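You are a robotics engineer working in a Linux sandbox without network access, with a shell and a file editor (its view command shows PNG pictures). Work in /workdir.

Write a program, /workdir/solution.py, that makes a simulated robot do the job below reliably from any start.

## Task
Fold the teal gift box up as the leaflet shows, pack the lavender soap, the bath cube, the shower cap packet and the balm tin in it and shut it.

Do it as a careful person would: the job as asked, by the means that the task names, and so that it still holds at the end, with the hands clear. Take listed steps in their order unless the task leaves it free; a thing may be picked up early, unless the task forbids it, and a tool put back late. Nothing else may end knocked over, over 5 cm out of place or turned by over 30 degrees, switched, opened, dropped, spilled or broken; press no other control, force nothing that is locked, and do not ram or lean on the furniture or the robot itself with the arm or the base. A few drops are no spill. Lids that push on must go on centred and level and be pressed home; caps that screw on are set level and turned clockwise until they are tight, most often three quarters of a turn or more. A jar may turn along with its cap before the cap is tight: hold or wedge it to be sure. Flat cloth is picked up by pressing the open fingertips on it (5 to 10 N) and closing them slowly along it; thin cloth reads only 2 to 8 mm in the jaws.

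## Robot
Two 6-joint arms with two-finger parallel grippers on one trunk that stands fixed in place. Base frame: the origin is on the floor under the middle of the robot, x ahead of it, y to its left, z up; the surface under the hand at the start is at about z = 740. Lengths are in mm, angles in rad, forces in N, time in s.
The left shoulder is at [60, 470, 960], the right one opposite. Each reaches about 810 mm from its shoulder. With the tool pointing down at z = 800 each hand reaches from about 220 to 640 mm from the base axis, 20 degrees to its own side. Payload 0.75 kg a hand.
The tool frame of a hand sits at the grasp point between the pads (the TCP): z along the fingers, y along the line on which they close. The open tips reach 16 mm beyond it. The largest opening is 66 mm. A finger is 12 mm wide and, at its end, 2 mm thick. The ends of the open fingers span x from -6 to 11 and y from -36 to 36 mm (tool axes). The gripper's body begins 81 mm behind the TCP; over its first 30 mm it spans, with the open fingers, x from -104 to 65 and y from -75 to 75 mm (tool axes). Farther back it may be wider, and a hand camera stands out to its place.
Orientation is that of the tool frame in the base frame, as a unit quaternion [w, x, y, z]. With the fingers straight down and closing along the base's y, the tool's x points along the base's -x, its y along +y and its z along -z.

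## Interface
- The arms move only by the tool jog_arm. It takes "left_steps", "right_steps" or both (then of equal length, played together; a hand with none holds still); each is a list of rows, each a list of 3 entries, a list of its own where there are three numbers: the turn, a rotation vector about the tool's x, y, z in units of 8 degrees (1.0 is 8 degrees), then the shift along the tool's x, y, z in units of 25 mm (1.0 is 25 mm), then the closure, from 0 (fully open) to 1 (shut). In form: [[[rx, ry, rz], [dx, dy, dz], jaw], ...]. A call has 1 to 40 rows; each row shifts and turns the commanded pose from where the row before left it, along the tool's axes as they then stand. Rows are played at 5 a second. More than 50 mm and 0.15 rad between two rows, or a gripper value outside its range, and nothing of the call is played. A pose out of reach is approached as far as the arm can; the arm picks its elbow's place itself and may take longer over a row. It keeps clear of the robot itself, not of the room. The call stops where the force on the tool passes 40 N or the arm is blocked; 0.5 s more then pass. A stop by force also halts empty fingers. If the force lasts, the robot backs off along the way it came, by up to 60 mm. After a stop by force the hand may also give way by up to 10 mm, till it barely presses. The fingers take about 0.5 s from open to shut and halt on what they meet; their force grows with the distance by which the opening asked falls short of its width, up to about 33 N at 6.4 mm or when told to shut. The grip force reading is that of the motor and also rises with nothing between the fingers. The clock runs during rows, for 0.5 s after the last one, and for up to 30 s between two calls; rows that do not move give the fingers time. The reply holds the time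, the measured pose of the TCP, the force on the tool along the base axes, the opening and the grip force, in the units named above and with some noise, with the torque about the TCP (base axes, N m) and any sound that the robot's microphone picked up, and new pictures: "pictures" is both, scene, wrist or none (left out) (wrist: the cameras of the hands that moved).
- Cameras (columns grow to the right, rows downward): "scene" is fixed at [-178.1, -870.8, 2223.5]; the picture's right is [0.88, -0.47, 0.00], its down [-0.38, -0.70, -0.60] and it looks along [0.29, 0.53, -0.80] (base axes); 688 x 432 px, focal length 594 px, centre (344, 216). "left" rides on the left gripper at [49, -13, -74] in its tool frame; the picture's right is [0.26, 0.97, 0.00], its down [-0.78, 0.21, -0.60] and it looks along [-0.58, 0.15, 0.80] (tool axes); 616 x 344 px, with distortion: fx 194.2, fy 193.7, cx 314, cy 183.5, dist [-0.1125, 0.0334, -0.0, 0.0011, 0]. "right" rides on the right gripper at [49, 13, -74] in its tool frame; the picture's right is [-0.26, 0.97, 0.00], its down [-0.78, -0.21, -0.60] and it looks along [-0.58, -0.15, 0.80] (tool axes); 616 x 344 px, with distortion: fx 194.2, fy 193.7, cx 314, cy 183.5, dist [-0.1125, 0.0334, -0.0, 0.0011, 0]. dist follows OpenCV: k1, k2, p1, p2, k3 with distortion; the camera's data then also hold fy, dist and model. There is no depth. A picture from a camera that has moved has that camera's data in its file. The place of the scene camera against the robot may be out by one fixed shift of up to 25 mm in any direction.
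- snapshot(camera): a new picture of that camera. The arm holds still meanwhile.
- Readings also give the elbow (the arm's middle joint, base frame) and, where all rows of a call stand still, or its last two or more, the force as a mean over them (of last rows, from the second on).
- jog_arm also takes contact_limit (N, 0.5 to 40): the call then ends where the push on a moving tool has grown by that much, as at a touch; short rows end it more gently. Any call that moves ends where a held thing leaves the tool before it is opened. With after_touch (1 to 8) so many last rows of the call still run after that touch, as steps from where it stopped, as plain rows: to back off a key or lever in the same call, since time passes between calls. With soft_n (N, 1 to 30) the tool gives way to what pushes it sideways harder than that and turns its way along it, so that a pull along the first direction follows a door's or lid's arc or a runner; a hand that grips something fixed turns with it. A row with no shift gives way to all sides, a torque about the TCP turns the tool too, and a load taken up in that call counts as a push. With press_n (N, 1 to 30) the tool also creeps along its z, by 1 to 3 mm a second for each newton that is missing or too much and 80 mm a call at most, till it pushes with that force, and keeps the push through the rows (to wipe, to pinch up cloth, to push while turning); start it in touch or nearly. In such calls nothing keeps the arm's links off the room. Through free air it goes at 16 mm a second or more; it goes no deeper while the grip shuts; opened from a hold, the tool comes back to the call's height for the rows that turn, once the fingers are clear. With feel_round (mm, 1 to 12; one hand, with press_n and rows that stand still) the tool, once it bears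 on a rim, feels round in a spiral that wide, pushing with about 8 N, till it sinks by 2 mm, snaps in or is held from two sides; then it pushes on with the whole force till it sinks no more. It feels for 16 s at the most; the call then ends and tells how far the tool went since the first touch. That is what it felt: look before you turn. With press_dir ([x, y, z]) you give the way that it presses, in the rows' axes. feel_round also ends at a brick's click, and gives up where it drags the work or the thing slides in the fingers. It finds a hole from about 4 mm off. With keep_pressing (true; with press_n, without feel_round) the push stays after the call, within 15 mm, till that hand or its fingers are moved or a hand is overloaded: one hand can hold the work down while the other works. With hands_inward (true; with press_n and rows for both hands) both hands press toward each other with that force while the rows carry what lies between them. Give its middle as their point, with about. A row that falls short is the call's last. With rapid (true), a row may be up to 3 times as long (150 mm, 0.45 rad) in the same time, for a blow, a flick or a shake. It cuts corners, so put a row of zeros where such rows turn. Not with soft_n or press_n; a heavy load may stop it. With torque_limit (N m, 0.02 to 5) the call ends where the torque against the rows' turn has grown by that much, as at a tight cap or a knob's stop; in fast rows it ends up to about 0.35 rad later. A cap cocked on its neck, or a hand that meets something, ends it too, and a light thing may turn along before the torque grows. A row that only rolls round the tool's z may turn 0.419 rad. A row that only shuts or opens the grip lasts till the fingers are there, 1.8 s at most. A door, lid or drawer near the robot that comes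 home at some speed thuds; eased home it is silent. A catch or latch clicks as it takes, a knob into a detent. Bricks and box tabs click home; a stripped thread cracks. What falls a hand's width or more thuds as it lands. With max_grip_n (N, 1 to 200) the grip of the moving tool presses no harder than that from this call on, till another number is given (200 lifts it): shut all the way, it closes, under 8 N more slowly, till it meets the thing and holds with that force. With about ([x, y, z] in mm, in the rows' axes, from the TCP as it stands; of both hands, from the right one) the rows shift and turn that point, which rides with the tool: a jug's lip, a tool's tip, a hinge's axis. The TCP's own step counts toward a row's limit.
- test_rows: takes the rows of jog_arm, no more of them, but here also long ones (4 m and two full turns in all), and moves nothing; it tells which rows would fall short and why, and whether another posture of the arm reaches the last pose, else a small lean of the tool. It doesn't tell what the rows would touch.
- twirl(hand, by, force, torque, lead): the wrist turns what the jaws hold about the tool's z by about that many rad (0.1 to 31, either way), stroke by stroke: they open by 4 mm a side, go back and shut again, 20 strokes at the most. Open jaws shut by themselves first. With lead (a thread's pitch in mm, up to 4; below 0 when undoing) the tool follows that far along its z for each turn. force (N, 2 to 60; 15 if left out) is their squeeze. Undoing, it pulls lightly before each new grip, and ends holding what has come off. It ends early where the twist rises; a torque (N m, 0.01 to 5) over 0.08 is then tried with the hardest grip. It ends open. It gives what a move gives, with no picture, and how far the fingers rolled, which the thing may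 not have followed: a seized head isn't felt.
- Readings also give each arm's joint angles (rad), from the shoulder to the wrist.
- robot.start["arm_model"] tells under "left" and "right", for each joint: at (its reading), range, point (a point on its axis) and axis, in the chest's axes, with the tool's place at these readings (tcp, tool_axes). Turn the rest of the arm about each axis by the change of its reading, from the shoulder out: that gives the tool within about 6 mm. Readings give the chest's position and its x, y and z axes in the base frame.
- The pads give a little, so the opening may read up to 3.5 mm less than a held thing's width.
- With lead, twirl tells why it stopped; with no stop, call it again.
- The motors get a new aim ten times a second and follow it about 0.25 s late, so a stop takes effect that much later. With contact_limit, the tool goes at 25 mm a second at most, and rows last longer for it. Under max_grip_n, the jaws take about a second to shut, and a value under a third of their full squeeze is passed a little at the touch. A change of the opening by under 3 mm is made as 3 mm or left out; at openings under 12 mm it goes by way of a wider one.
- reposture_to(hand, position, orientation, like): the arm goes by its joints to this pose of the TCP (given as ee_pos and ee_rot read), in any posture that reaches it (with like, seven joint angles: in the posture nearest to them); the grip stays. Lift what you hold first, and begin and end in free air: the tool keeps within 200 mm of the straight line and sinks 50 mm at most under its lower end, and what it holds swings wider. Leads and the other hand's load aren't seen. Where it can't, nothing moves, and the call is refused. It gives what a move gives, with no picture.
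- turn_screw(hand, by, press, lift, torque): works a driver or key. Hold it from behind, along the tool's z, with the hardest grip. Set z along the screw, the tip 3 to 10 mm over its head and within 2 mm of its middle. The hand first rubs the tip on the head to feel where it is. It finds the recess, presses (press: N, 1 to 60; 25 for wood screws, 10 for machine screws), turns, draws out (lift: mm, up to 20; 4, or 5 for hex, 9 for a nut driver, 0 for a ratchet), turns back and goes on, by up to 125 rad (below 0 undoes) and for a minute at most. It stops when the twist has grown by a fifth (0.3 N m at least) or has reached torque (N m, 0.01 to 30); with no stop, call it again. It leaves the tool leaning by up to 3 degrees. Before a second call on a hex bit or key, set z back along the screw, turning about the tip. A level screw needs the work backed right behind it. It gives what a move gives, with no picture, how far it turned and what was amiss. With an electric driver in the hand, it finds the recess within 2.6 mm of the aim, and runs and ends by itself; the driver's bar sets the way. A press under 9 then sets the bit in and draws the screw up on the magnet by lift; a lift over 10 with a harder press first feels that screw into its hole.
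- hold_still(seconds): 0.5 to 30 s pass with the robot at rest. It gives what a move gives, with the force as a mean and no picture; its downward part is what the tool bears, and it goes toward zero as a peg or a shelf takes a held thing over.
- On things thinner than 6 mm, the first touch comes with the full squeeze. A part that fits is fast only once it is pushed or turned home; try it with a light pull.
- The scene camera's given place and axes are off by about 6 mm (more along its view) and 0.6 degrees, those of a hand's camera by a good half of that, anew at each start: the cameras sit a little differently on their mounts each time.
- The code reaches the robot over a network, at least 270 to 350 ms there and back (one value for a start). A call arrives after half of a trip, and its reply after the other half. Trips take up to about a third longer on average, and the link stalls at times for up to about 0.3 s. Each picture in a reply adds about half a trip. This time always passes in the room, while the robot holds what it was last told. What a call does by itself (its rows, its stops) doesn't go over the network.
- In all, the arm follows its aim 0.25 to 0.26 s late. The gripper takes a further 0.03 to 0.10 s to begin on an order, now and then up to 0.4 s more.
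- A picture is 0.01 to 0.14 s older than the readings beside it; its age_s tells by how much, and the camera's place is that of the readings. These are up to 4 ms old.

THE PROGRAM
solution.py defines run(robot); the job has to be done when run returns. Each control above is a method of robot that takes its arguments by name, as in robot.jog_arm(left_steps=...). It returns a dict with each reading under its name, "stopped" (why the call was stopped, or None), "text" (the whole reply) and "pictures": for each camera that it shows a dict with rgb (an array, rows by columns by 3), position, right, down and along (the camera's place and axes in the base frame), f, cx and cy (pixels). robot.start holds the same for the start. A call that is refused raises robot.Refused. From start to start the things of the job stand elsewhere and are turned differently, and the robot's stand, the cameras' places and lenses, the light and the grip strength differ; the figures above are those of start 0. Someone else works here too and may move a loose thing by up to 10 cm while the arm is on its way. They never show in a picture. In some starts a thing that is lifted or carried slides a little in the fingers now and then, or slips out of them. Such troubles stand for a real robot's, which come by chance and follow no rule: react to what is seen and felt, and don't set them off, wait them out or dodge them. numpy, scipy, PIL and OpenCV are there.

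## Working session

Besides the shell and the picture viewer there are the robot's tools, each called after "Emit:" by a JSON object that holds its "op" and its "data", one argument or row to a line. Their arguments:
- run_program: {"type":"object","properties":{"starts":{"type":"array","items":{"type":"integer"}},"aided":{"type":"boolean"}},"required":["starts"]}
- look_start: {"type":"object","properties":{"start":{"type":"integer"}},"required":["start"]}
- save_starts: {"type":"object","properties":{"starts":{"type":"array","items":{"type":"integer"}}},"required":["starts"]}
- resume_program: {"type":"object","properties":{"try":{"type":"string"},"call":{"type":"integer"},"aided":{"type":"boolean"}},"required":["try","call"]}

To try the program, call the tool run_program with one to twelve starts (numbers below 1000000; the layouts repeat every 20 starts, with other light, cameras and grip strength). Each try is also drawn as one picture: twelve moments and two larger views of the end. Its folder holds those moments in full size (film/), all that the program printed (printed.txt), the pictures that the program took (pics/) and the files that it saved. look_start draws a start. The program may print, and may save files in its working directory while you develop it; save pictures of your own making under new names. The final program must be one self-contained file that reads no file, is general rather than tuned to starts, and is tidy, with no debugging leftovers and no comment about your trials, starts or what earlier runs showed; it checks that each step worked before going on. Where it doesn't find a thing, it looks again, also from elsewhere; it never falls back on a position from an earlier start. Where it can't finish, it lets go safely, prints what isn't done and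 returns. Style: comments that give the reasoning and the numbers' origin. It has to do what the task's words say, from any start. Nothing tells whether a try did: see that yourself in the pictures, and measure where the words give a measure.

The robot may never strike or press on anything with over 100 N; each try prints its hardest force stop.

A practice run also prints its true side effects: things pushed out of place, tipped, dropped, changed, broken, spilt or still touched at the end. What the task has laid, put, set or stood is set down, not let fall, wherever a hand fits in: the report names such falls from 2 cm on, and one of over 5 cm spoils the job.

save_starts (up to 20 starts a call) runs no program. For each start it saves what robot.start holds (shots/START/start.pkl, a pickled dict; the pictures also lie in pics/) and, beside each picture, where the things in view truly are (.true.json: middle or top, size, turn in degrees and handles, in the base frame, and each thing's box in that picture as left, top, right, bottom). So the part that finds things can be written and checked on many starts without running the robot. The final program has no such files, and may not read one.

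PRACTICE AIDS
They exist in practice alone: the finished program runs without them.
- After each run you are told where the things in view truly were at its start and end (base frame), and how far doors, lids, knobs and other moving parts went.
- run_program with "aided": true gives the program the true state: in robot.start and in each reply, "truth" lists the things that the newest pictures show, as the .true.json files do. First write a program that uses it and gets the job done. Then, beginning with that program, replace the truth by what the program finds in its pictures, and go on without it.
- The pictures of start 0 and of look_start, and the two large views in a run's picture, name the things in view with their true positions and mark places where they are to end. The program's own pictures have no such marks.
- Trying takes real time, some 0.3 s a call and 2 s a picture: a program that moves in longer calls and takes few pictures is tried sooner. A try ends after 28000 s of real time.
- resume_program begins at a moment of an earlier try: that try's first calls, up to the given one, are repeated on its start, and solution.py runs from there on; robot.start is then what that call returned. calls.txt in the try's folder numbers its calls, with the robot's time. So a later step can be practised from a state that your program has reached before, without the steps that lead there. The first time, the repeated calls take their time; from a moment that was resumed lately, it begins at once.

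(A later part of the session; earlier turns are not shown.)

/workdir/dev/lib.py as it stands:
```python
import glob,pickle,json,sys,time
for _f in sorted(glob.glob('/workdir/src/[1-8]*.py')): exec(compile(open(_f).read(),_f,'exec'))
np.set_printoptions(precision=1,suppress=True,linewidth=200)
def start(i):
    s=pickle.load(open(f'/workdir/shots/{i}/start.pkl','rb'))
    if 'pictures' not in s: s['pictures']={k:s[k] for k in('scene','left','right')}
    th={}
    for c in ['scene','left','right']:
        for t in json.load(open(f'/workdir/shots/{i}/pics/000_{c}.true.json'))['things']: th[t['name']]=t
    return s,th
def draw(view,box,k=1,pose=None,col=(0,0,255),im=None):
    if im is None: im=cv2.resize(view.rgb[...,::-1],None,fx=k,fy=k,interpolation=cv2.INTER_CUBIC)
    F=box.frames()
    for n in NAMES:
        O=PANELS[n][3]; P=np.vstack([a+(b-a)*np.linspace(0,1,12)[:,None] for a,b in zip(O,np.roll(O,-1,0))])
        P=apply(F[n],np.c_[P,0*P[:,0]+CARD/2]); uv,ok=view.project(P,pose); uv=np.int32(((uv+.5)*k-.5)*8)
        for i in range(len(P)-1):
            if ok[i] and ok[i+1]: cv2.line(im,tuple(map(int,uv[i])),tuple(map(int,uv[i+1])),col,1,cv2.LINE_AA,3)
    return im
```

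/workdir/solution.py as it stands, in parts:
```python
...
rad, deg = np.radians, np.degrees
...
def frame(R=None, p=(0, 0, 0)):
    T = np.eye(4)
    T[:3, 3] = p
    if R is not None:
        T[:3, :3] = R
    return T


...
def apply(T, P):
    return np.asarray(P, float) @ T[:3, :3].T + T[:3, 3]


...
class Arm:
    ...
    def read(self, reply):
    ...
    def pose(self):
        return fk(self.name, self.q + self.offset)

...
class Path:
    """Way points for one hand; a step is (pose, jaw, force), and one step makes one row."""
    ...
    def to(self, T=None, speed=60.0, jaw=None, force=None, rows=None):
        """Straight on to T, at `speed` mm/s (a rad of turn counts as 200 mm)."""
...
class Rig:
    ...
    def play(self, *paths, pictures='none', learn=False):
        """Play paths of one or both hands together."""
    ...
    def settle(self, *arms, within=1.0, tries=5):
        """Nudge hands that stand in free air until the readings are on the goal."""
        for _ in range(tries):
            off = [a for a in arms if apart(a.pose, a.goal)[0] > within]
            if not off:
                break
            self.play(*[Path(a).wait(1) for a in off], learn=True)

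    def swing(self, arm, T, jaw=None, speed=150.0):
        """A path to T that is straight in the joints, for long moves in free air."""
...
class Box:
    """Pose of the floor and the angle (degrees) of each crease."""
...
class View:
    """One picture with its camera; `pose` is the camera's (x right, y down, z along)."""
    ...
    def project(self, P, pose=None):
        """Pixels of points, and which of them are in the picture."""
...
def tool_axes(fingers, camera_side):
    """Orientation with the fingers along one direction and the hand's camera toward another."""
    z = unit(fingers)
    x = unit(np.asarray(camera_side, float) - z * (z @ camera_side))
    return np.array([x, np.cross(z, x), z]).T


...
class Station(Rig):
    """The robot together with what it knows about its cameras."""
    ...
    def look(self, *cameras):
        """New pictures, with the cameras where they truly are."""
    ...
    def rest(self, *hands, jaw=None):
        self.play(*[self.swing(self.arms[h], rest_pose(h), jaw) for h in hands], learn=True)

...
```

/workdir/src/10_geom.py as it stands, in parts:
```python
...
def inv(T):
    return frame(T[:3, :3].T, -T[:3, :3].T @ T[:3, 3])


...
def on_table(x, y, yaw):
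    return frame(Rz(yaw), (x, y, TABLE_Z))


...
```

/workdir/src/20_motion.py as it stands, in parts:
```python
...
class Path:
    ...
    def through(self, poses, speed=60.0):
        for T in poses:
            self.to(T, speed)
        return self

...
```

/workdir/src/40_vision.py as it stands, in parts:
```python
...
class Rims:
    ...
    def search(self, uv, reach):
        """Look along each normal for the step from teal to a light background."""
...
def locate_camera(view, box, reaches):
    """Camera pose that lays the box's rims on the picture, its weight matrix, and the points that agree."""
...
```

```bash
cd /workdir
cat > dev/t9.py <<'E'
exec(open('/workdir/dev/lib.py').read())
def mkview(d,pose):
    v=View('left',dict(rgb=d['rgb'],f=d['f'][0],fy=d['f'][1],cx=d['centre'][0]+.5,cy=d['centre'][1]+.5,dist=d['dist'],right=pose[:3,0],down=pose[:3,1],along=pose[:3,2],position=pose[:3,3])); return v
if __name__=='__main__':
  o=pickle.load(open('runs/005_start19/log.pkl','rb')); ims=[]
  for s in o['shots']:
    v=mkview(s['view'],s['cam']); im=cv2.convertScaleAbs(((v.rgb[...,::-1]/255.)**.6*255))
    for p in [(0,0,0),(-6,s['w']/2,16),(6,s['w']/2,16),(-6,-s['w']/2,16),(6,-s['w']/2,16)]:
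        uv,ok=v.project(apply(s['tool'],p)); cv2.circle(im,tuple(map(int,uv.round())),1,(0,0,255),-1)
    ims.append(im)
  ims+=[im*0]*2
  cv2.imwrite('tmp/v.png',np.vstack([np.hstack(ims[i:i+3]) for i in range(0,12,3)]))
E
python3 dev/t9.py
```

```text
(no output)
```

View /workdir/tmp/v.png

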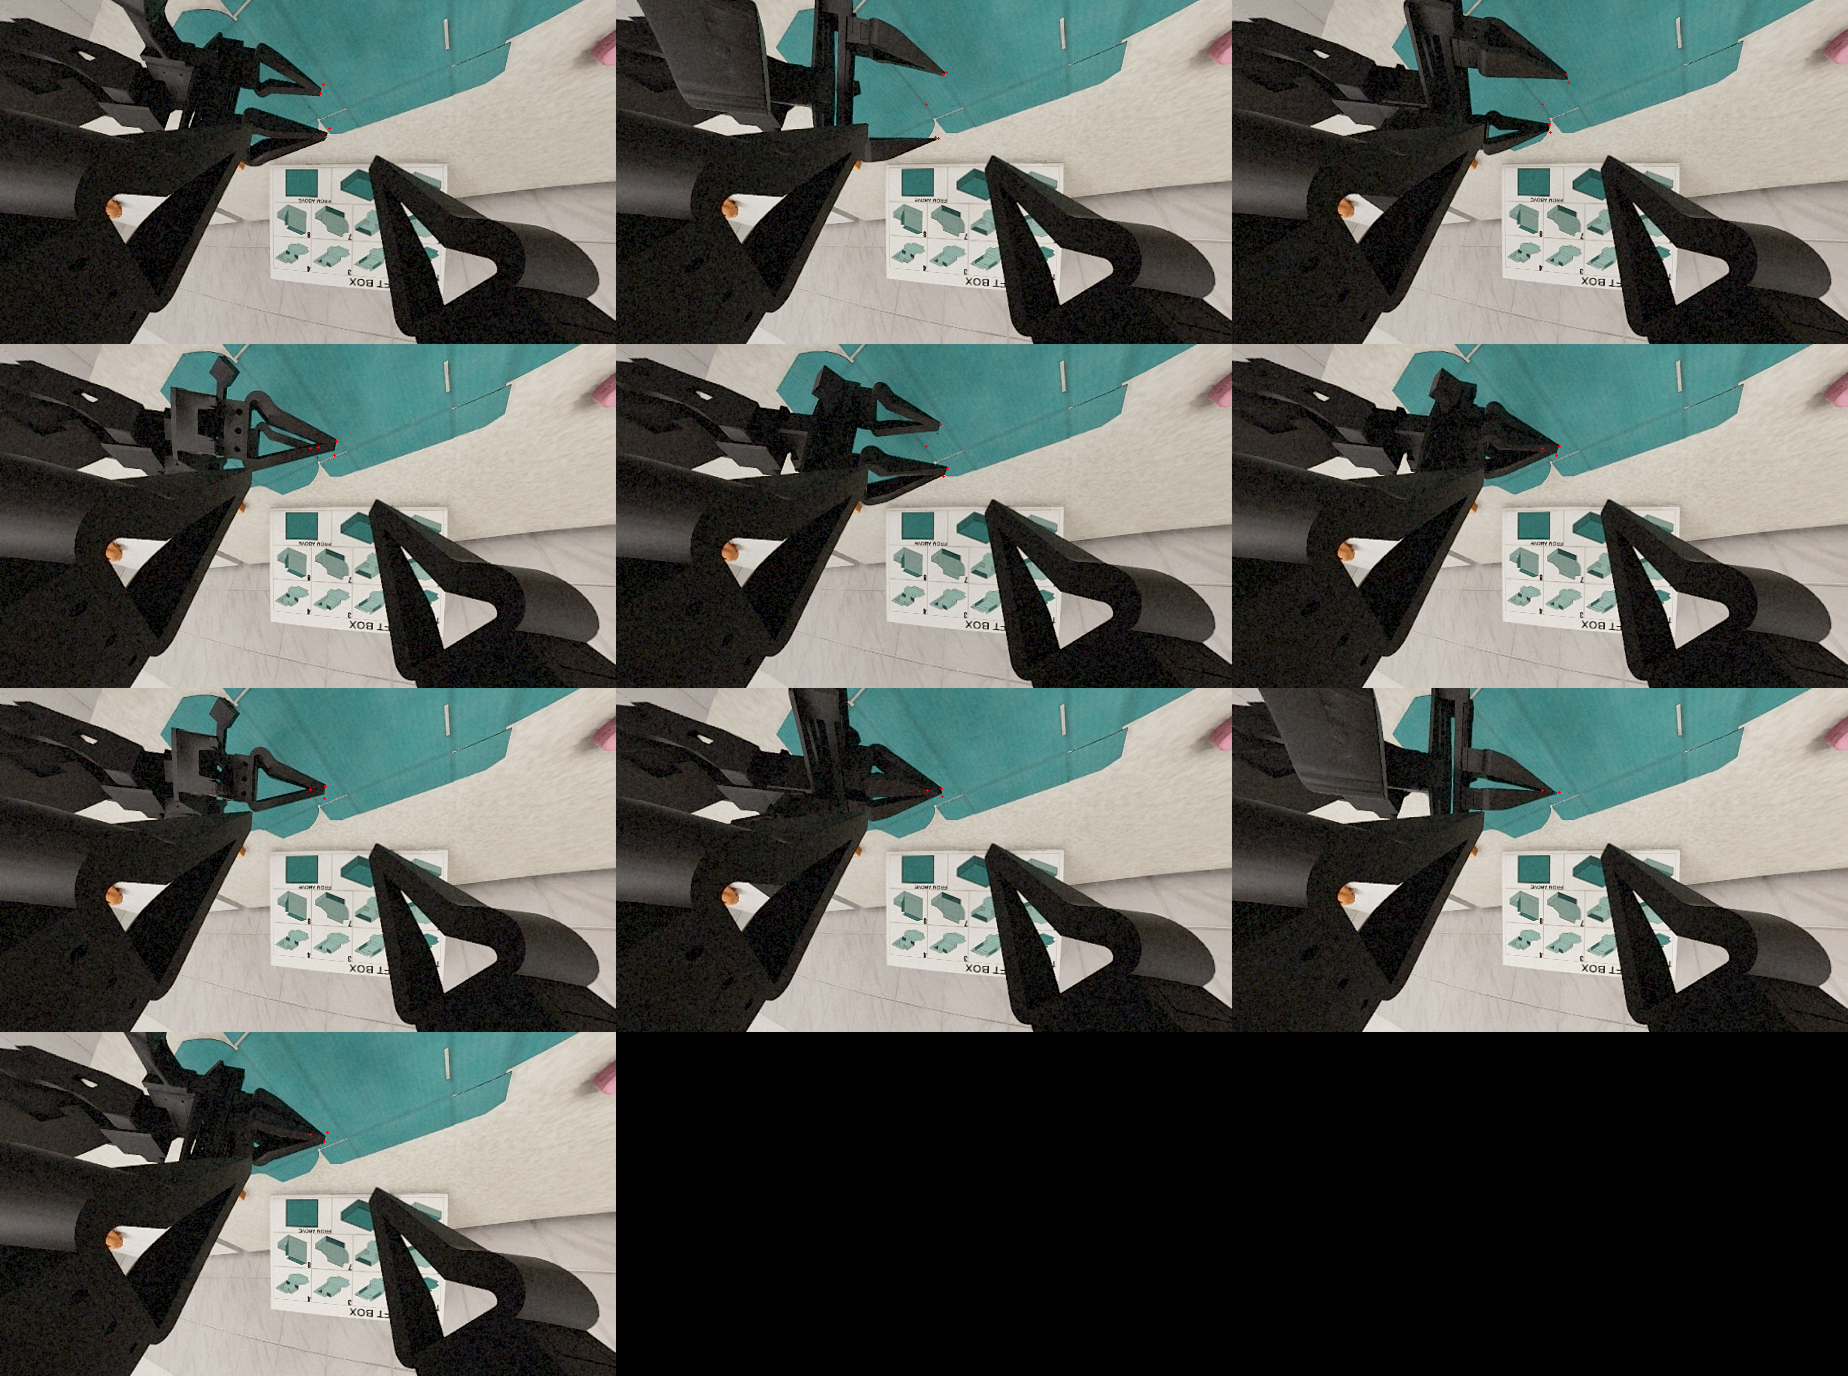

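```bash
cd /workdir; cat > dev/t10.py <<'E'
exec(open('/workdir/dev/t9.py').read().split('if __name__')[0])
o=pickle.load(open('runs/005_start19/log.pkl','rb')); ims=[]
k=3
for i,plane,off in ((6,'x',0),(8,'y',0),(1,'y',0),(3,'x',33)):
    s=o['shots'][i]; v=mkview(s['view'],s['cam']); print(apply(inv(s['tool']),v.pose[:3,3]),s['w'])
    Z,A=np.meshgrid(np.arange(-230,30,1/k),np.arange(90,-90,-1/k))
    sg=np.sign(apply(inv(s['tool']),v.pose[:3,3])[1])
    P=np.stack([A,0*A+off*sg,Z] if plane=='x' else [0*A+off,A,Z],-1); uv,ok=v.project(apply(s['tool'],P))
    im=cv2.remap(cv2.convertScaleAbs(((v.rgb[...,::-1]/255.)**.6*255)),uv[...,0].astype('f4'),uv[...,1].astype('f4'),cv2.INTER_CUBIC)
    for z in range(-220,30,20): cv2.line(im,((z+230)*k,0),((z+230)*k,2000),(0,0,255) if z==0 else (0,200,255),1); cv2.putText(im,str(z),((z+230)*k,12),0,.4,(0,255,255))
    for a in range(-80,90,20): cv2.line(im,(0,(90-a)*k),(2000,(90-a)*k),(0,0,255) if a==0 else (0,200,255),1); cv2.putText(im,plane+str(a),(0,(90-a)*k),0,.4,(0,255,255))
    ims.append(im)
cv2.imwrite('tmp/v.png',np.vstack([np.hstack(ims[:2]),np.hstack(ims[2:])]))
E
python3 dev/t10.py; ls runs/005_start19/film
```

```text
[-22. 208. -40.] 0.0
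[-208.2  -21.6  -40.4] 0.0
[-207.2  -19.6  -40.3] 66.0
[-20.1 207.1 -38.8] 66.0
00_0s.png
01_11s.png
02_43s.png
03_60s.png
04_78s.png
05_100s.png
06_116s.png
07_138s.png
08_156s.png
09_174s.png
10_212s.png
11_230s.png
```

View /workdir/tmp/v.png

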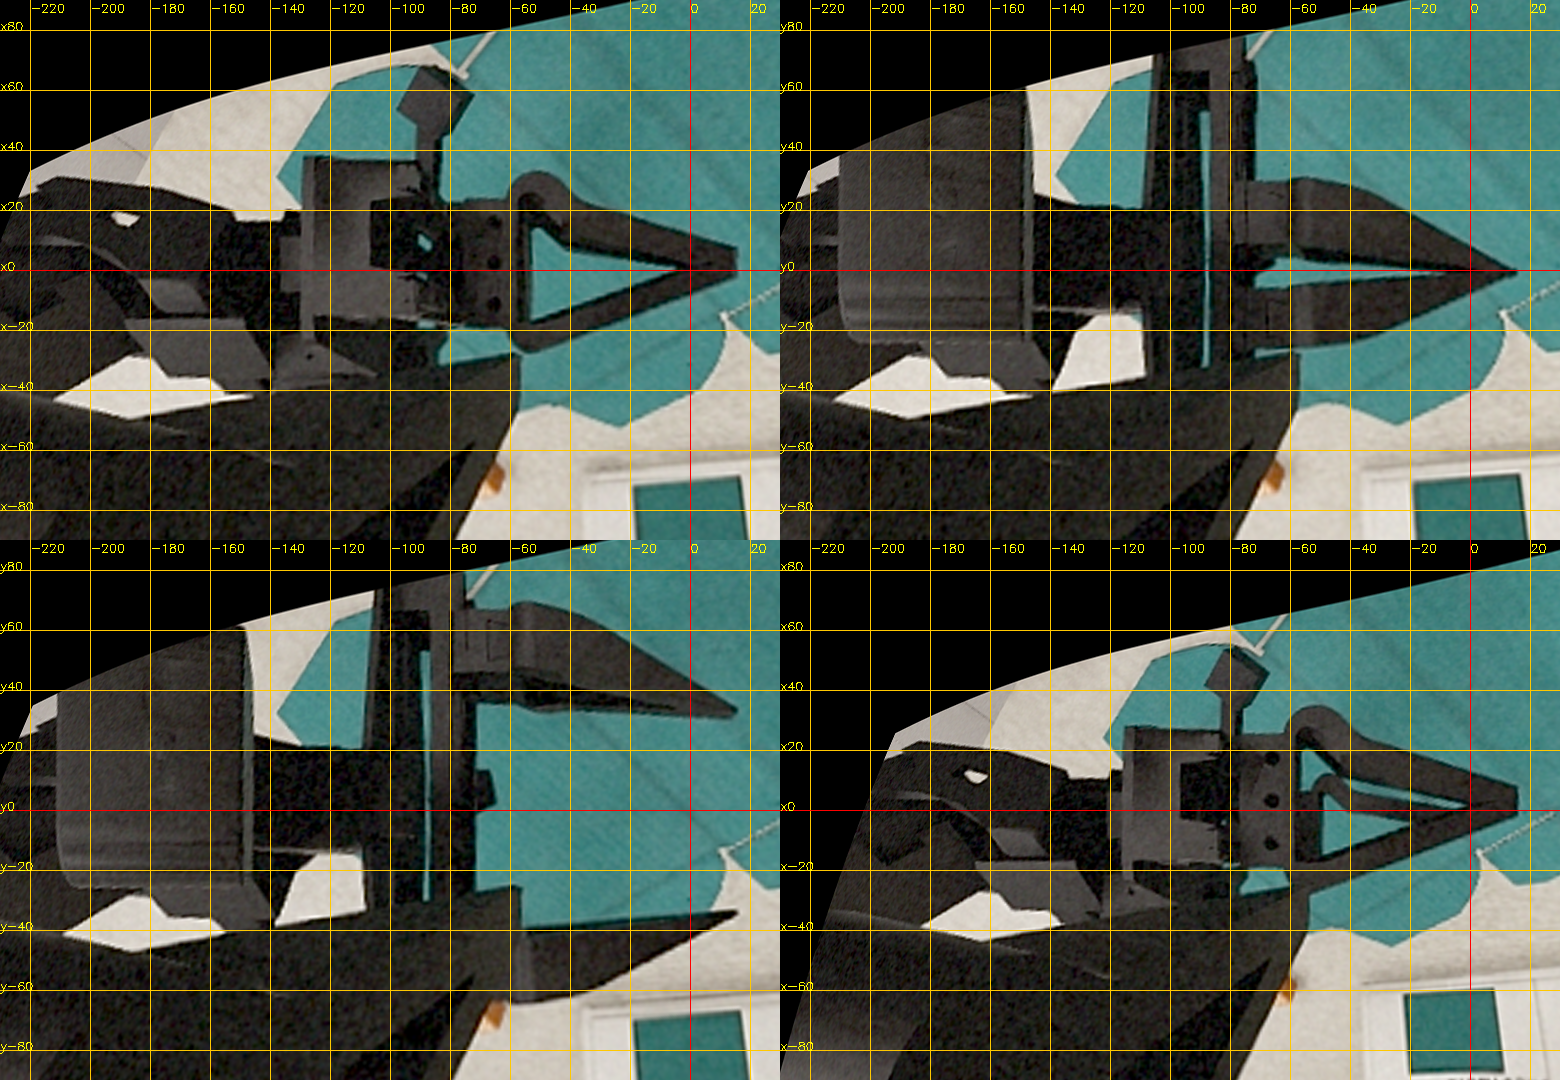

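```bash
cd /workdir
cat > dev/cache.py <<'E'
import pickle,sys,numpy as np,glob,os
C=pickle.load(open('/workdir/dev/cal.pkl','rb')) if os.path.exists('/workdir/dev/cal.pkl') else {}
for d in sys.argv[1:]:
    o=pickle.load(open(d+'/log.pkl','rb')); st=int(d.rstrip('/').split('start')[1])
    C[st]=dict(key=o.get('key'),cal={h:[np.round(x,6).tolist() for x in v] for h,v in o['cal'].items()},scene=o['scene'].round(6).tolist(),box=o['box'].round(6).tolist())
pickle.dump(C,open('/workdir/dev/cal.pkl','wb'))
open('/workdir/dev/cal.py','w').write('CAL='+repr(C)+'\n')
E
python3 dev/cache.py runs/005_start19
cat > dev/common.py <<'E'
import pickle
np.set_printoptions(precision=1,suppress=True,linewidth=200)
SHORT={'front wall':'front','wall top':'top','inner wall':'inner','back wall':'back','lid':'lid','lid flap':'flap','right side':'side+','left side':'side-','right front ear':'ear_f+','left front ear':'ear_f-','right back ear':'ear_b+','left back ear':'ear_b-','right lid wing':'wing+','left lid wing':'wing-'}
class Spy:
    """passes calls on and logs pictures with the truth"""
    def __init__(s,robot): s.r=robot; s.start=robot.start; s.Refused=robot.Refused; s.truth={}; s.n=0
    def __getattr__(s,k):
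        def f(**kw):
            r=getattr(s.r,k)(**kw); s.n+=1
            if r.get('pictures'):
                for t in r.get('truth',[]): s.truth[t['name']]=t
            for key in r:
                if 'sound' in key or 'hear' in key: print('   SOUND',key,r[key])
            return r
        return f
LOG=dict(shots=[])
def cached(robot,st):
    S=Station(Spy(robot)); c=CAL[st]
    for h,a in S.arms.items(): a.offset,a.mount,a.trim=[np.array(x) for x in c['cal'][h]]; a.goal=a.pose
    S.scene_pose=np.array(c['scene']); return S,Box(np.array(c['box']))
def show(S,tag,*cams):
    S.robot.truth.clear(); V=S.look(*(cams or ('scene',))); tr=S.robot.truth
    ang={SHORT[n[14:]]:t['now'] for n,t in tr.items() if 'now' in t}; b=tr.get('teal gift box',{})
    print('[%d] %s t=%s'%(S.robot.n,tag,S.reply.get('t')),b.get('centre'),b.get('yaw'),b.get('tilt'),{k:round(v) for k,v in ang.items() if abs(v)>.9})
    LOG['shots'].append(dict(tag=tag,views=[dict(name=v.name,rgb=v.rgb,f=v.f,centre=v.centre,dist=v.dist,pose=v.pose) for v in V],truth=dict(tr),ang=ang,tools={h:(a.pose,a.width) for h,a in S.arms.items()}))
    pickle.dump(LOG,open('log.pkl','wb')); return ang
def tip_pose(R,p,y=0): return frame(R,np.asarray(p,float)-R@[2.5,y,15.7])
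def err(a): return '%s err %s F %s'%(a.name,a.pose[:3,3]-a.goal[:3,3],a.felt)
E
cat > dev/exp3.py <<'E'
def run(robot):
    S,box=cached(robot,19); L,R=S.arms['left'],S.arms['right']; B=box.pose; Rb=B[:3,:3]
    S.rest('left','right')
    # right hand presses on the back wall / floor
    Rh=tool_axes((.25,.35,-1),(-1,-1,0))
    S.play(S.swing(R,tip_pose(Rh,apply(B,(20,60,40))),jaw=1))
    S.play(Path(R).to(tip_pose(Rh,apply(B,(20,60,8)))),learn=True); S.settle(R)
    for z in (4,2,0,-2):
        S.play(Path(R).to(tip_pose(Rh,apply(B,(20,60,z))))); print(z,err(R))
    for f in (3,6,10):
        S.play(Path(R).to(tip_pose(Rh,apply(B,(20,60,2))),force=(0,0,-f),rows=3)); print('f',f,err(R))
    show(S,'hold')
    for tilt,x in ((58,-40),(40,0)):
        t=rad(tilt); Rt=Rb@tool_axes((0,np.sin(t),-np.cos(t)),(1,0,0)); yf=33*(1 if Rt[2,1]<0 else -1)
        P=lambda y,z:tip_pose(Rt,apply(B,(x,y,z)),yf)
        S.play(S.swing(L,P(-205,40),jaw=0)); S.play(Path(L).to(P(-200,5)),learn=True); S.settle(L)
        S.play(Path(L).to(P(-200,0),force=(0,0,-2),rows=3)); print(err(L))
        for y in (-190,-183,-175,-165):
            S.play(Path(L).to(P(y,0),speed=20)); print(y,err(L)); show(S,'scoop%d_%d'%(tilt,y),'scene','left')
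        S.play(Path(L).to(P(-160,15),speed=20,force=(0,0,0))); print(err(L)); show(S,'lift','scene','left')
        S.play(Path(L).to(P(-205,15)).to(P(-205,40))); show(S,'away')
E
cat > dev/mk.sh <<'E'
cd /workdir; cat src/[1-8]*.py dev/cal.py dev/common.py "$@" > solution.py
E
sh dev/mk.sh dev/exp3.py
```

```text
(no output)
```

Emit:
{"op": "run_program", "data": {
  "starts": [19],
  "aided": true
}}

```text
start 19: the program ran to its end; ended at 98 s after 66 calls; force stops 0; side effects: guest box is still touched; picture: runs/006_start19/film.png
truly, at the start (base frame, mm): teal gift box middle [440.0, 63.0, 741.0], turned -177.0 degrees; lavender soap middle [318.0, 325.0, 751.0], turned -116.0 degrees; teal gift box inside top [440.0, 62.0, 742.0], turned -177.0 degrees; bath cube middle [569.0, -326.0, 752.0], turned -103.0 degrees; shower cap packet middle [528.0, -432.0, 749.0], turned -101.0 degrees; balm tin middle [582.0, 297.0, 750.0], turned -24.0 degrees; teal gift box right lid wing middle [340.0, -155.0, 741.0], turned to 0.0 degrees (shut 90.0, open 0.0); teal gift box wall top middle [432.0, 197.0, 741.0], turned to -0.0 degrees (shut 90.0, open 0.0); teal gift box right front ear middle [312.0, 162.0, 741.0], turned to -0.0 degrees (shut 90.0, open 0.0); teal gift box front wall middle [434.0, 168.0, 741.0], turned to -0.0 degrees (shut 90.0, open 0.0); teal gift box inner wall middle [430.0, 224.0, 741.0], turned to -0.0 degrees (shut 90.0, open 0.0); teal gift box lid middle [452.0, -145.0, 741.0], turned to 0.0 degrees (shut 90.0, open 0.0); teal gift box lid flap middle [458.0, -242.0, 741.0], turned to 0.0 degrees (shut 90.0, open 0.0); teal gift box right back ear middle [325.0, -49.0, 741.0], turned to 0.0 degrees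 (shut 90.0, open 0.0); teal gift box right side middle [318.0, 56.0, 741.0], turned to 0.0 degrees (shut 90.0, open 0.0); teal gift box back wall middle [446.0, -43.0, 741.0], turned to -0.0 degrees (shut 90.0, open 0.0)
truly, at the end (base frame, mm): teal gift box middle [447.0, 52.0, 741.0], turned 177.0 degrees; lavender soap middle [318.0, 325.0, 751.0], turned -116.0 degrees; teal gift box inside top [447.0, 50.0, 742.0], turned 177.0 degrees; bath cube middle [569.0, -326.0, 752.0], turned -103.0 degrees; shower cap packet middle [528.0, -432.0, 749.0], turned -101.0 degrees; balm tin middle [582.0, 297.0, 750.0], turned -24.0 degrees; teal gift box back wall middle [442.0, -54.0, 741.0], turned to 0.1 degrees (shut 90.0, open 0.0); teal gift box inner wall middle [454.0, 213.0, 741.0], turned to 0.2 degrees (shut 90.0, open 0.0); teal gift box wall top middle [453.0, 186.0, 741.0], turned to 0.2 degrees (shut 90.0, open 0.0); teal gift box right back ear middle [320.0, -48.0, 741.0], turned to 0.1 degrees (shut 90.0, open 0.0); teal gift box right side middle [325.0, 57.0, 741.0], turned to 0.1 degrees (shut 90.0, open 0.0); teal gift box front wall middle [451.0, 157.0, 741.0], turned to -0.0 degrees (shut 90.0, open 0.0); teal gift box lid middle [437.0, -156.0, 741.0], turned to -0.1 degrees (shut 90.0, open 0.0); teal gift box left back ear middle [564.0, -59.0, 741.0], turned to 0.1 degrees (shut 90.0, open 0.0); teal gift box right front ear middle [330.0, 163.0, 741.0], turned to 0.1 degrees (shut 90.0, open 0.0); teal gift box left side middle [569.0, 46.0, 741.0], turned to 0.2 degrees (shut 90.0, open 0.0)
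truly, parts that move: teal gift box right lid wing turns from 90 (shut) to 0 (open) degrees: 0 at the start, 0 to 0 on the way, 0 at the end; teal gift box wall top turns from 90 (shut) to 0 (open) degrees: -0 at the start, -0 to 6.8 on the way, 0.2 at the end; teal gift box right front ear turns from 90 (shut) to 0 (open) degrees: -0 at the start, -0 to 0.1 on the way, 0.1 at the end; teal gift box front wall turns from 90 (shut) to 0 (open) degrees: -0 at the start, -0.1 to 0.4 on the way, -0 at the end; teal gift box inner wall turns from 90 (shut) to 0 (open) degrees: -0 at the start, -0 to 7.2 on the way, 0.2 at the end; teal gift box lid turns from 90 (shut) to 0 (open) degrees: 0 at the start, -0.1 to 0 on the way, -0.1 at the end; teal gift box lid flap turns from 90 (shut) to 0 (open) degrees: 0 at the start, 0 to 0 on the way, 0 at the end; teal gift box right back ear turns from 90 (shut) to 0 (open) degrees: 0 at the start, 0 to 0.1 on the way, 0.1 at the end
4 right err [1.5 0.2 1.7] F [ 3.8  3.5 -0.8]
2 right err [0.8 0.6 3. ] F [ 0.4  0.1 -0.1]
0 right err [1.9 1.3 5. ] F [3.5 4.8 0.3]
-2 right err [2.3 1.7 7. ] F [-0.3  0.7  1.1]
f 3 right err [1.  0.2 2.6] F [5.5 6.4 5.1]
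f 6 right err [0.9 0.2 2.6] F [0.1 1.6 5.3]
f 10 right err [-0.  -0.5  2.5] F [2.1 1.7 7.6]
[18] hold t=32.3 [438.0, 61.0, 741.0] -177.0 0 {}
left err [-0.1 -0.2  0.9] F [-1.1 -1.   4.3]
-190 left err [1.2 8.5 0.8] F [-2.6 12.6 10.8]
[29] scoop58_-190 t=52.0 [437.0, 60.0, 741.0] -177.0 0 {}
-183 left err [ 3.9 10.8  1.3] F [-1.3 10.1  7.3]
[32] scoop58_-183 t=54.9 [437.0, 60.0, 741.0] -177.0 0 {}
-175 left err [5.6 7.6 1.4] F [5.6 5.9 3.2]
[35] scoop58_-175 t=57.7 [439.0, 58.0, 741.0] -178.0 0 {}
-165 left err [ 7.  10.5  1.3] F [6.4 8.3 4.2]
[38] scoop58_-165 t=60.7 [444.0, 54.0, 741.0] 179.0 0 {}
left err [ 5.8 12.4 -1.2] F [ 2.5 10.6 -0.4]
[41] lift t=64.0 [445.0, 53.0, 741.0] 178.0 0 {'inner': 7, 'top': 7}
[43] away t=67.8 [445.0, 53.0, 741.0] 178.0 0 {}
left err [-0.7  0.3  0.8] F [ 0.2 -0.7  2.9]
-190 left err [1.4 8.1 0.7] F [-6.4  9.3  9.2]
[52] scoop40_-190 t=81.8 [445.0, 53.0, 741.0] 178.0 0 {}
-183 left err [ 3.3 11.4  0.7] F [-2.4 12.8  9.9]
[55] scoop40_-183 t=84.6 [445.0, 53.0, 741.0] 178.0 0 {}
-175 left err [0.5 3.7 1.3] F [-5.1  3.4  2.5]
[58] scoop40_-175 t=87.4 [445.0, 53.0, 741.0] 178.0 0 {}
-165 left err [ 6.6 11.5  1. ] F [-0.2  9.8  6.3]
[61] scoop40_-165 t=90.5 [446.0, 52.0, 741.0] 178.0 0 {}
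left err [ 6.9 14.5 -2.7] F [ 3.6 12.1  0.6]
[64] lift t=93.9 [447.0, 51.0, 741.0] 177.0 0 {'inner': 7, 'top': 6}
[66] away t=97.8 [447.0, 52.0, 741.0] 177.0 0 {}
```

```bash
cd /workdir; cat > dev/sheet.py <<'E'
# usage: sheet.py RUN_DIR cols scale cams(comma) [tag regex] [crop x0,y0,x1,y1]
import sys,re,pickle,cv2,numpy as np
o=pickle.load(open(sys.argv[1]+'/log.pkl','rb')); cols=int(sys.argv[2]); k=float(sys.argv[3]); cams=sys.argv[4].split(','); pat=sys.argv[5] if len(sys.argv)>5 else '.'
crop=[int(x) for x in sys.argv[6].split(',')] if len(sys.argv)>6 else None
ims=[]
for i,s in enumerate(o['shots']):
    if not re.search(pat,'%d:%s'%(i,s['tag'])): continue
    for v in s['views']:
        if v['name'] not in cams: continue
        im=((v['rgb'][...,::-1]/255.)**.7*255).astype('u1')
        if crop: im=im[crop[1]:crop[3],crop[0]:crop[2]]
        im=cv2.resize(im,None,fx=k,fy=k,interpolation=cv2.INTER_CUBIC if k>1 else cv2.INTER_AREA); cv2.putText(im,'%d:%s'%(i,s['tag']),(3,14),0,.5,(0,0,255),1); ims.append(im)
H=max(i.shape[0] for i in ims);W=max(i.shape[1] for i in ims)
ims=[cv2.copyMakeBorder(i,0,H-i.shape[0],0,W-i.shape[1],0) for i in ims]
while len(ims)%cols: ims.append(ims[0]*0)
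cv2.imwrite('/workdir/tmp/v.png',np.vstack([np.hstack(ims[r:r+cols]) for r in range(0,len(ims),cols)]))
E
python3 dev/sheet.py runs/006_start19 2 1 left,scene '58_-175|5:lift'
```

```text
(no output)
```

View /workdir/tmp/v.png

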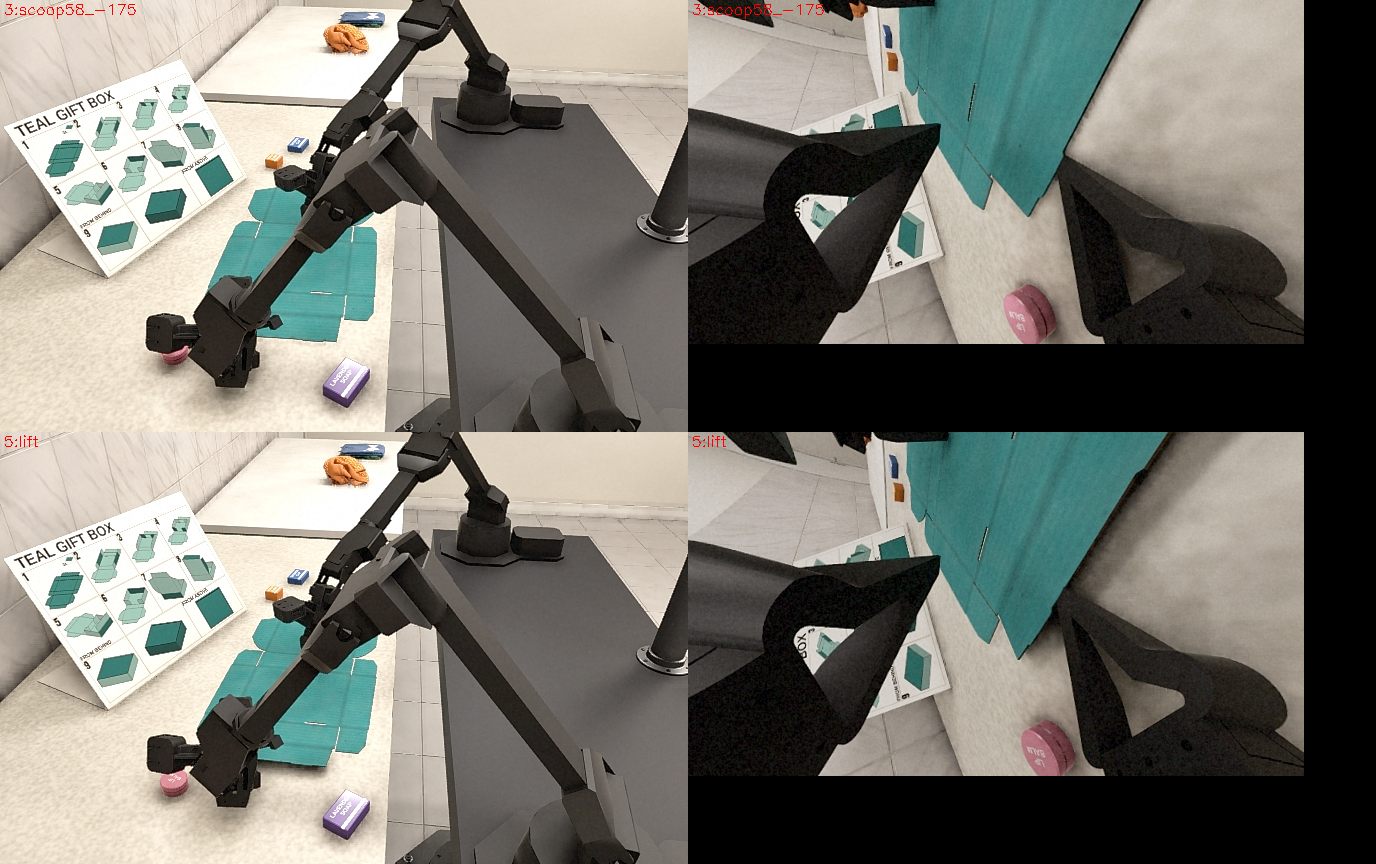

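```bash
cd /workdir; cat > dev/exp4.py <<'E'
def run(robot):
    S,box=cached(robot,19); L,R=S.arms['left'],S.arms['right']; B=box.pose; Rb=B[:3,:3]
    S.rest('left','right')
    Rh=Rb@tool_axes((0,-.7,-1),(0,1,0))
    S.play(S.swing(R,tip_pose(Rh,apply(B,(0,40,40))),jaw=0))
    S.play(Path(R).to(tip_pose(Rh,apply(B,(0,40,8)))),learn=True)
    S.play(Path(R).to(tip_pose(Rh,apply(B,(0,40,2))),force=(0,0,-10),rows=4)); print(err(R))
    Rt=Rb@tool_axes((-.55,.3,-1),(0,-1,0)); Y=-40
    P=lambda x,z:tip_pose(Rt,apply(B,(x,Y,z)))
    A=lambda a,r:P(96+r*np.cos(rad(a)),1+r*np.sin(rad(a)))
    S.play(S.swing(L,P(160,40),jaw=1)); S.play(Path(L).to(P(156,4)),learn=True); S.settle(L)
    S.play(Path(L).to(P(154,0.5),force=(0,0,-.5),rows=3)); print(err(L))
    S.play(Path(L).to(P(140,0.5),speed=20)); print(err(L)); show(S,'push','scene','left')
    S.play(Path(L).to(A(10,44),force=(0,0,0),speed=20).through([A(a,42) for a in(20,30,40,45)],20)); print(err(L)); show(S,'45','scene','left')
    S.play(Path(L).through([A(a,42) for a in(40,30,20)],20)); print(err(L)); show(S,'back20','scene','left')
    last=20
    for top in (90,120,150):
        S.play(Path(L).through([A(a,42) for a in np.arange(last,top+1,10)],30)); print(err(L)); show(S,'at%d'%top,'scene','left')
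        S.play(Path(L).through([A(a,42) for a in np.arange(top,19,-10)],30)); show(S,'rel%d'%top,'scene','left')
        S.robot.hold_still(seconds=20); show(S,'wait','scene','left')
E
sh dev/mk.sh dev/exp4.py
```

```text
(no output)
```

Emit:
{"op": "run_program", "data": {
  "starts": [19],
  "aided": true
}}

```text
start 19: the program crashed; ended at 19 s after 8 calls; force stops 0; side effects: guest box is still touched; picture: runs/007_start19/film.png
truly, at the start (base frame, mm): teal gift box middle [440.0, 63.0, 741.0], turned -177.0 degrees; lavender soap middle [318.0, 325.0, 751.0], turned -116.0 degrees; teal gift box inside top [440.0, 62.0, 742.0], turned -177.0 degrees; bath cube middle [569.0, -326.0, 752.0], turned -103.0 degrees; shower cap packet middle [528.0, -432.0, 749.0], turned -101.0 degrees; balm tin middle [582.0, 297.0, 750.0], turned -24.0 degrees; teal gift box right lid wing middle [340.0, -155.0, 741.0], turned to 0.0 degrees (shut 90.0, open 0.0); teal gift box wall top middle [432.0, 197.0, 741.0], turned to -0.0 degrees (shut 90.0, open 0.0); teal gift box right front ear middle [312.0, 162.0, 741.0], turned to -0.0 degrees (shut 90.0, open 0.0); teal gift box front wall middle [434.0, 168.0, 741.0], turned to -0.0 degrees (shut 90.0, open 0.0); teal gift box inner wall middle [430.0, 224.0, 741.0], turned to -0.0 degrees (shut 90.0, open 0.0); teal gift box lid middle [452.0, -145.0, 741.0], turned to 0.0 degrees (shut 90.0, open 0.0); teal gift box lid flap middle [458.0, -242.0, 741.0], turned to 0.0 degrees (shut 90.0, open 0.0); teal gift box right back ear middle [325.0, -49.0, 741.0], turned to 0.0 degrees (shut 90.0, open 0.0); teal gift box right side middle [318.0, 56.0, 741.0], turned to 0.0 degrees (shut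 90.0, open 0.0); teal gift box back wall middle [446.0, -43.0, 741.0], turned to -0.0 degrees (shut 90.0, open 0.0)
truly, at the end (base frame, mm): teal gift box middle [440.0, 63.0, 741.0], turned -177.0 degrees; lavender soap middle [318.0, 325.0, 751.0], turned -116.0 degrees; teal gift box inside top [440.0, 61.0, 742.0], turned -177.0 degrees; bath cube middle [569.0, -326.0, 752.0], turned -103.0 degrees; shower cap packet middle [528.0, -432.0, 749.0], turned -101.0 degrees; balm tin middle [582.0, 297.0, 750.0], turned -24.0 degrees; teal gift box back wall middle [446.0, -43.0, 741.0], turned to 0.1 degrees (shut 90.0, open 0.0); teal gift box right side middle [318.0, 55.0, 741.0], turned to 0.1 degrees (shut 90.0, open 0.0); teal gift box right front ear middle [312.0, 162.0, 741.0], turned to -0.0 degrees (shut 90.0, open 0.0); teal gift box left side middle [562.0, 70.0, 741.0], turned to 0.0 degrees (shut 90.0, open 0.0); teal gift box left back ear middle [568.0, -35.0, 741.0], turned to 0.1 degrees (shut 90.0, open 0.0); teal gift box right back ear middle [325.0, -49.0, 741.0], turned to 0.1 degrees (shut 90.0, open 0.0); teal gift box front wall middle [434.0, 168.0, 741.0], turned to -0.0 degrees (shut 90.0, open 0.0); teal gift box lid middle [452.0, -145.0, 741.0], turned to -0.1 degrees (shut 90.0, open 0.0); teal gift box wall top middle [432.0, 196.0, 741.0], turned to -0.0 degrees (shut 90.0, open 0.0); teal gift box left lid wing middle [565.0, -142.0, 741.0], turned to -0.0 degrees (shut 90.0, open 0.0)
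truly, parts that move: teal gift box right lid wing turns from 90 (shut) to 0 (open) degrees: 0 at the start, 0 to 0 on the way, 0 at the end; teal gift box wall top turns from 90 (shut) to 0 (open) degrees: -0 at the start, -0 to -0 on the way, -0 at the end; teal gift box right front ear turns from 90 (shut) to 0 (open) degrees: -0 at the start, -0 to -0 on the way, -0 at the end; teal gift box front wall turns from 90 (shut) to 0 (open) degrees: -0 at the start, -0 to -0 on the way, -0 at the end; teal gift box inner wall turns from 90 (shut) to 0 (open) degrees: -0 at the start, -0 to -0 on the way, -0 at the end; teal gift box lid turns from 90 (shut) to 0 (open) degrees: 0 at the start, -0.1 to 0 on the way, -0.1 at the end; teal gift box lid flap turns from 90 (shut) to 0 (open) degrees: 0 at the start, 0 to 0 on the way, 0 at the end; teal gift box right back ear turns from 90 (shut) to 0 (open) degrees: 0 at the start, 0 to 0.1 on the way, 0.1 at the end
right err [ 0.9 -0.8  4.2] F [ 1.7  4.5 11.2]
Traceback (most recent call last):
  File "solution.py", line 733, in run
    S.play(S.swing(L,P(160,40),jaw=1)); S.play(Path(L).to(P(156,4)),learn=True); S.settle(L)
                                        ~~~~~~^^^^^^^^^^^^^^^^^^^^^^^^^^^^^^^^^
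  File "solution.py", line 304, in play
    raise Failed('a move was cut short: %s' % (self.reply['stopped'] or self.reply['text']))
<run_path>.Failed: a move was cut short: t: 19.2
left_ee_pos: [296.1, 108.1, 799.0]
left_ee_rot: [0.258, 0.673, 0.683, 0.121]
left_ft_force: [2.8, 6.7, 15.4]
left_moment: [0.36, 1.5, -0.28]
left_width: 0.0
left_gripper_force: 18.6
left_joint angles: [1.182, 0.419, 0.0, 2.098, -1.121, 0.469, 0.613]
left_elbow: [127.1, 307.0, 1210.0]
left hand out of reach, approached as far as the arm can: row 1 (row 1: the arm would meet the robot's body; short by 8.0 mm and 0.0 rad)
right_ee_pos: [439.2, 17.7, 759.1]
right_ee_rot: [-0.207, 0.701, -0.654, -0.195]
right_ft_force: [3.4, 5.3, 10.2]
right_moment: [0.13, 0.46, -0.17]
right_width: 65.8
right_gripper_force: 0.0
right_joint angles: [0.784, 0.962, 0.0, 1.157, 0.644, 0.702, -1.29]
right_elbow: [257.9, -271.8, 1082.8]
left joints allow a turn about the tool's z of: [0.0, 0.0]
chest position: [-0.1, 0.1, 960.2]
chest axes: [[1.0, 0.0, 0.0001], [0.0, 1.0, -0.0001], [-0.0001, 0.0001, 1.0]]
```

```bash
cd /workdir; cat > dev/t11.py <<'E'
exec(open('/workdir/dev/lib.py').read())
outs=[]
for i in (19,18,3,0,14,4):
    s,th=start(i); v=View('scene',s['pictures']['scene']); b=th['teal gift box']; B=Box(on_table(*b['centre'][:2],rad(b['yaw'])))
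    v.pose=locate_camera(v,B,(20,12,6,3,3))[0]; print(i,v.pose[:3,3])
    row=[]
    for z in (790,820):
        Y,X=np.meshgrid(np.arange(750,-750,-2.),np.arange(350,-100,-2.)); uv,ok=v.project(np.stack([X,Y,0*X+z],-1))
        o=cv2.remap(((v.rgb[...,::-1]/255.)**.5*255).astype('u1'),uv[...,0].astype('f4'),uv[...,1].astype('f4'),cv2.INTER_CUBIC)
        for x in (100,150,200): cv2.line(o,(0,(350-x)//2),(800,(350-x)//2),(0,0,255) if x==150 else (0,200,255),1)
        cv2.putText(o,'%d z%d'%(i,z),(3,20),0,.7,(0,0,255),2); row.append(o)
    outs.append(np.hstack(row))
cv2.imwrite('tmp/v.png',np.vstack(outs))
E
python3 dev/t11.py
```

```text
19 [ 275.4  816.  1356.8]
18 [ 437.6  709.8 1572.3]
3 [-285.3  984.7 1538.6]
0 [-163.8 -875.8 2217.7]
14 [ 240.  -777.5 1425.6]
4 [-147.7 1061.3 1964.8]
```

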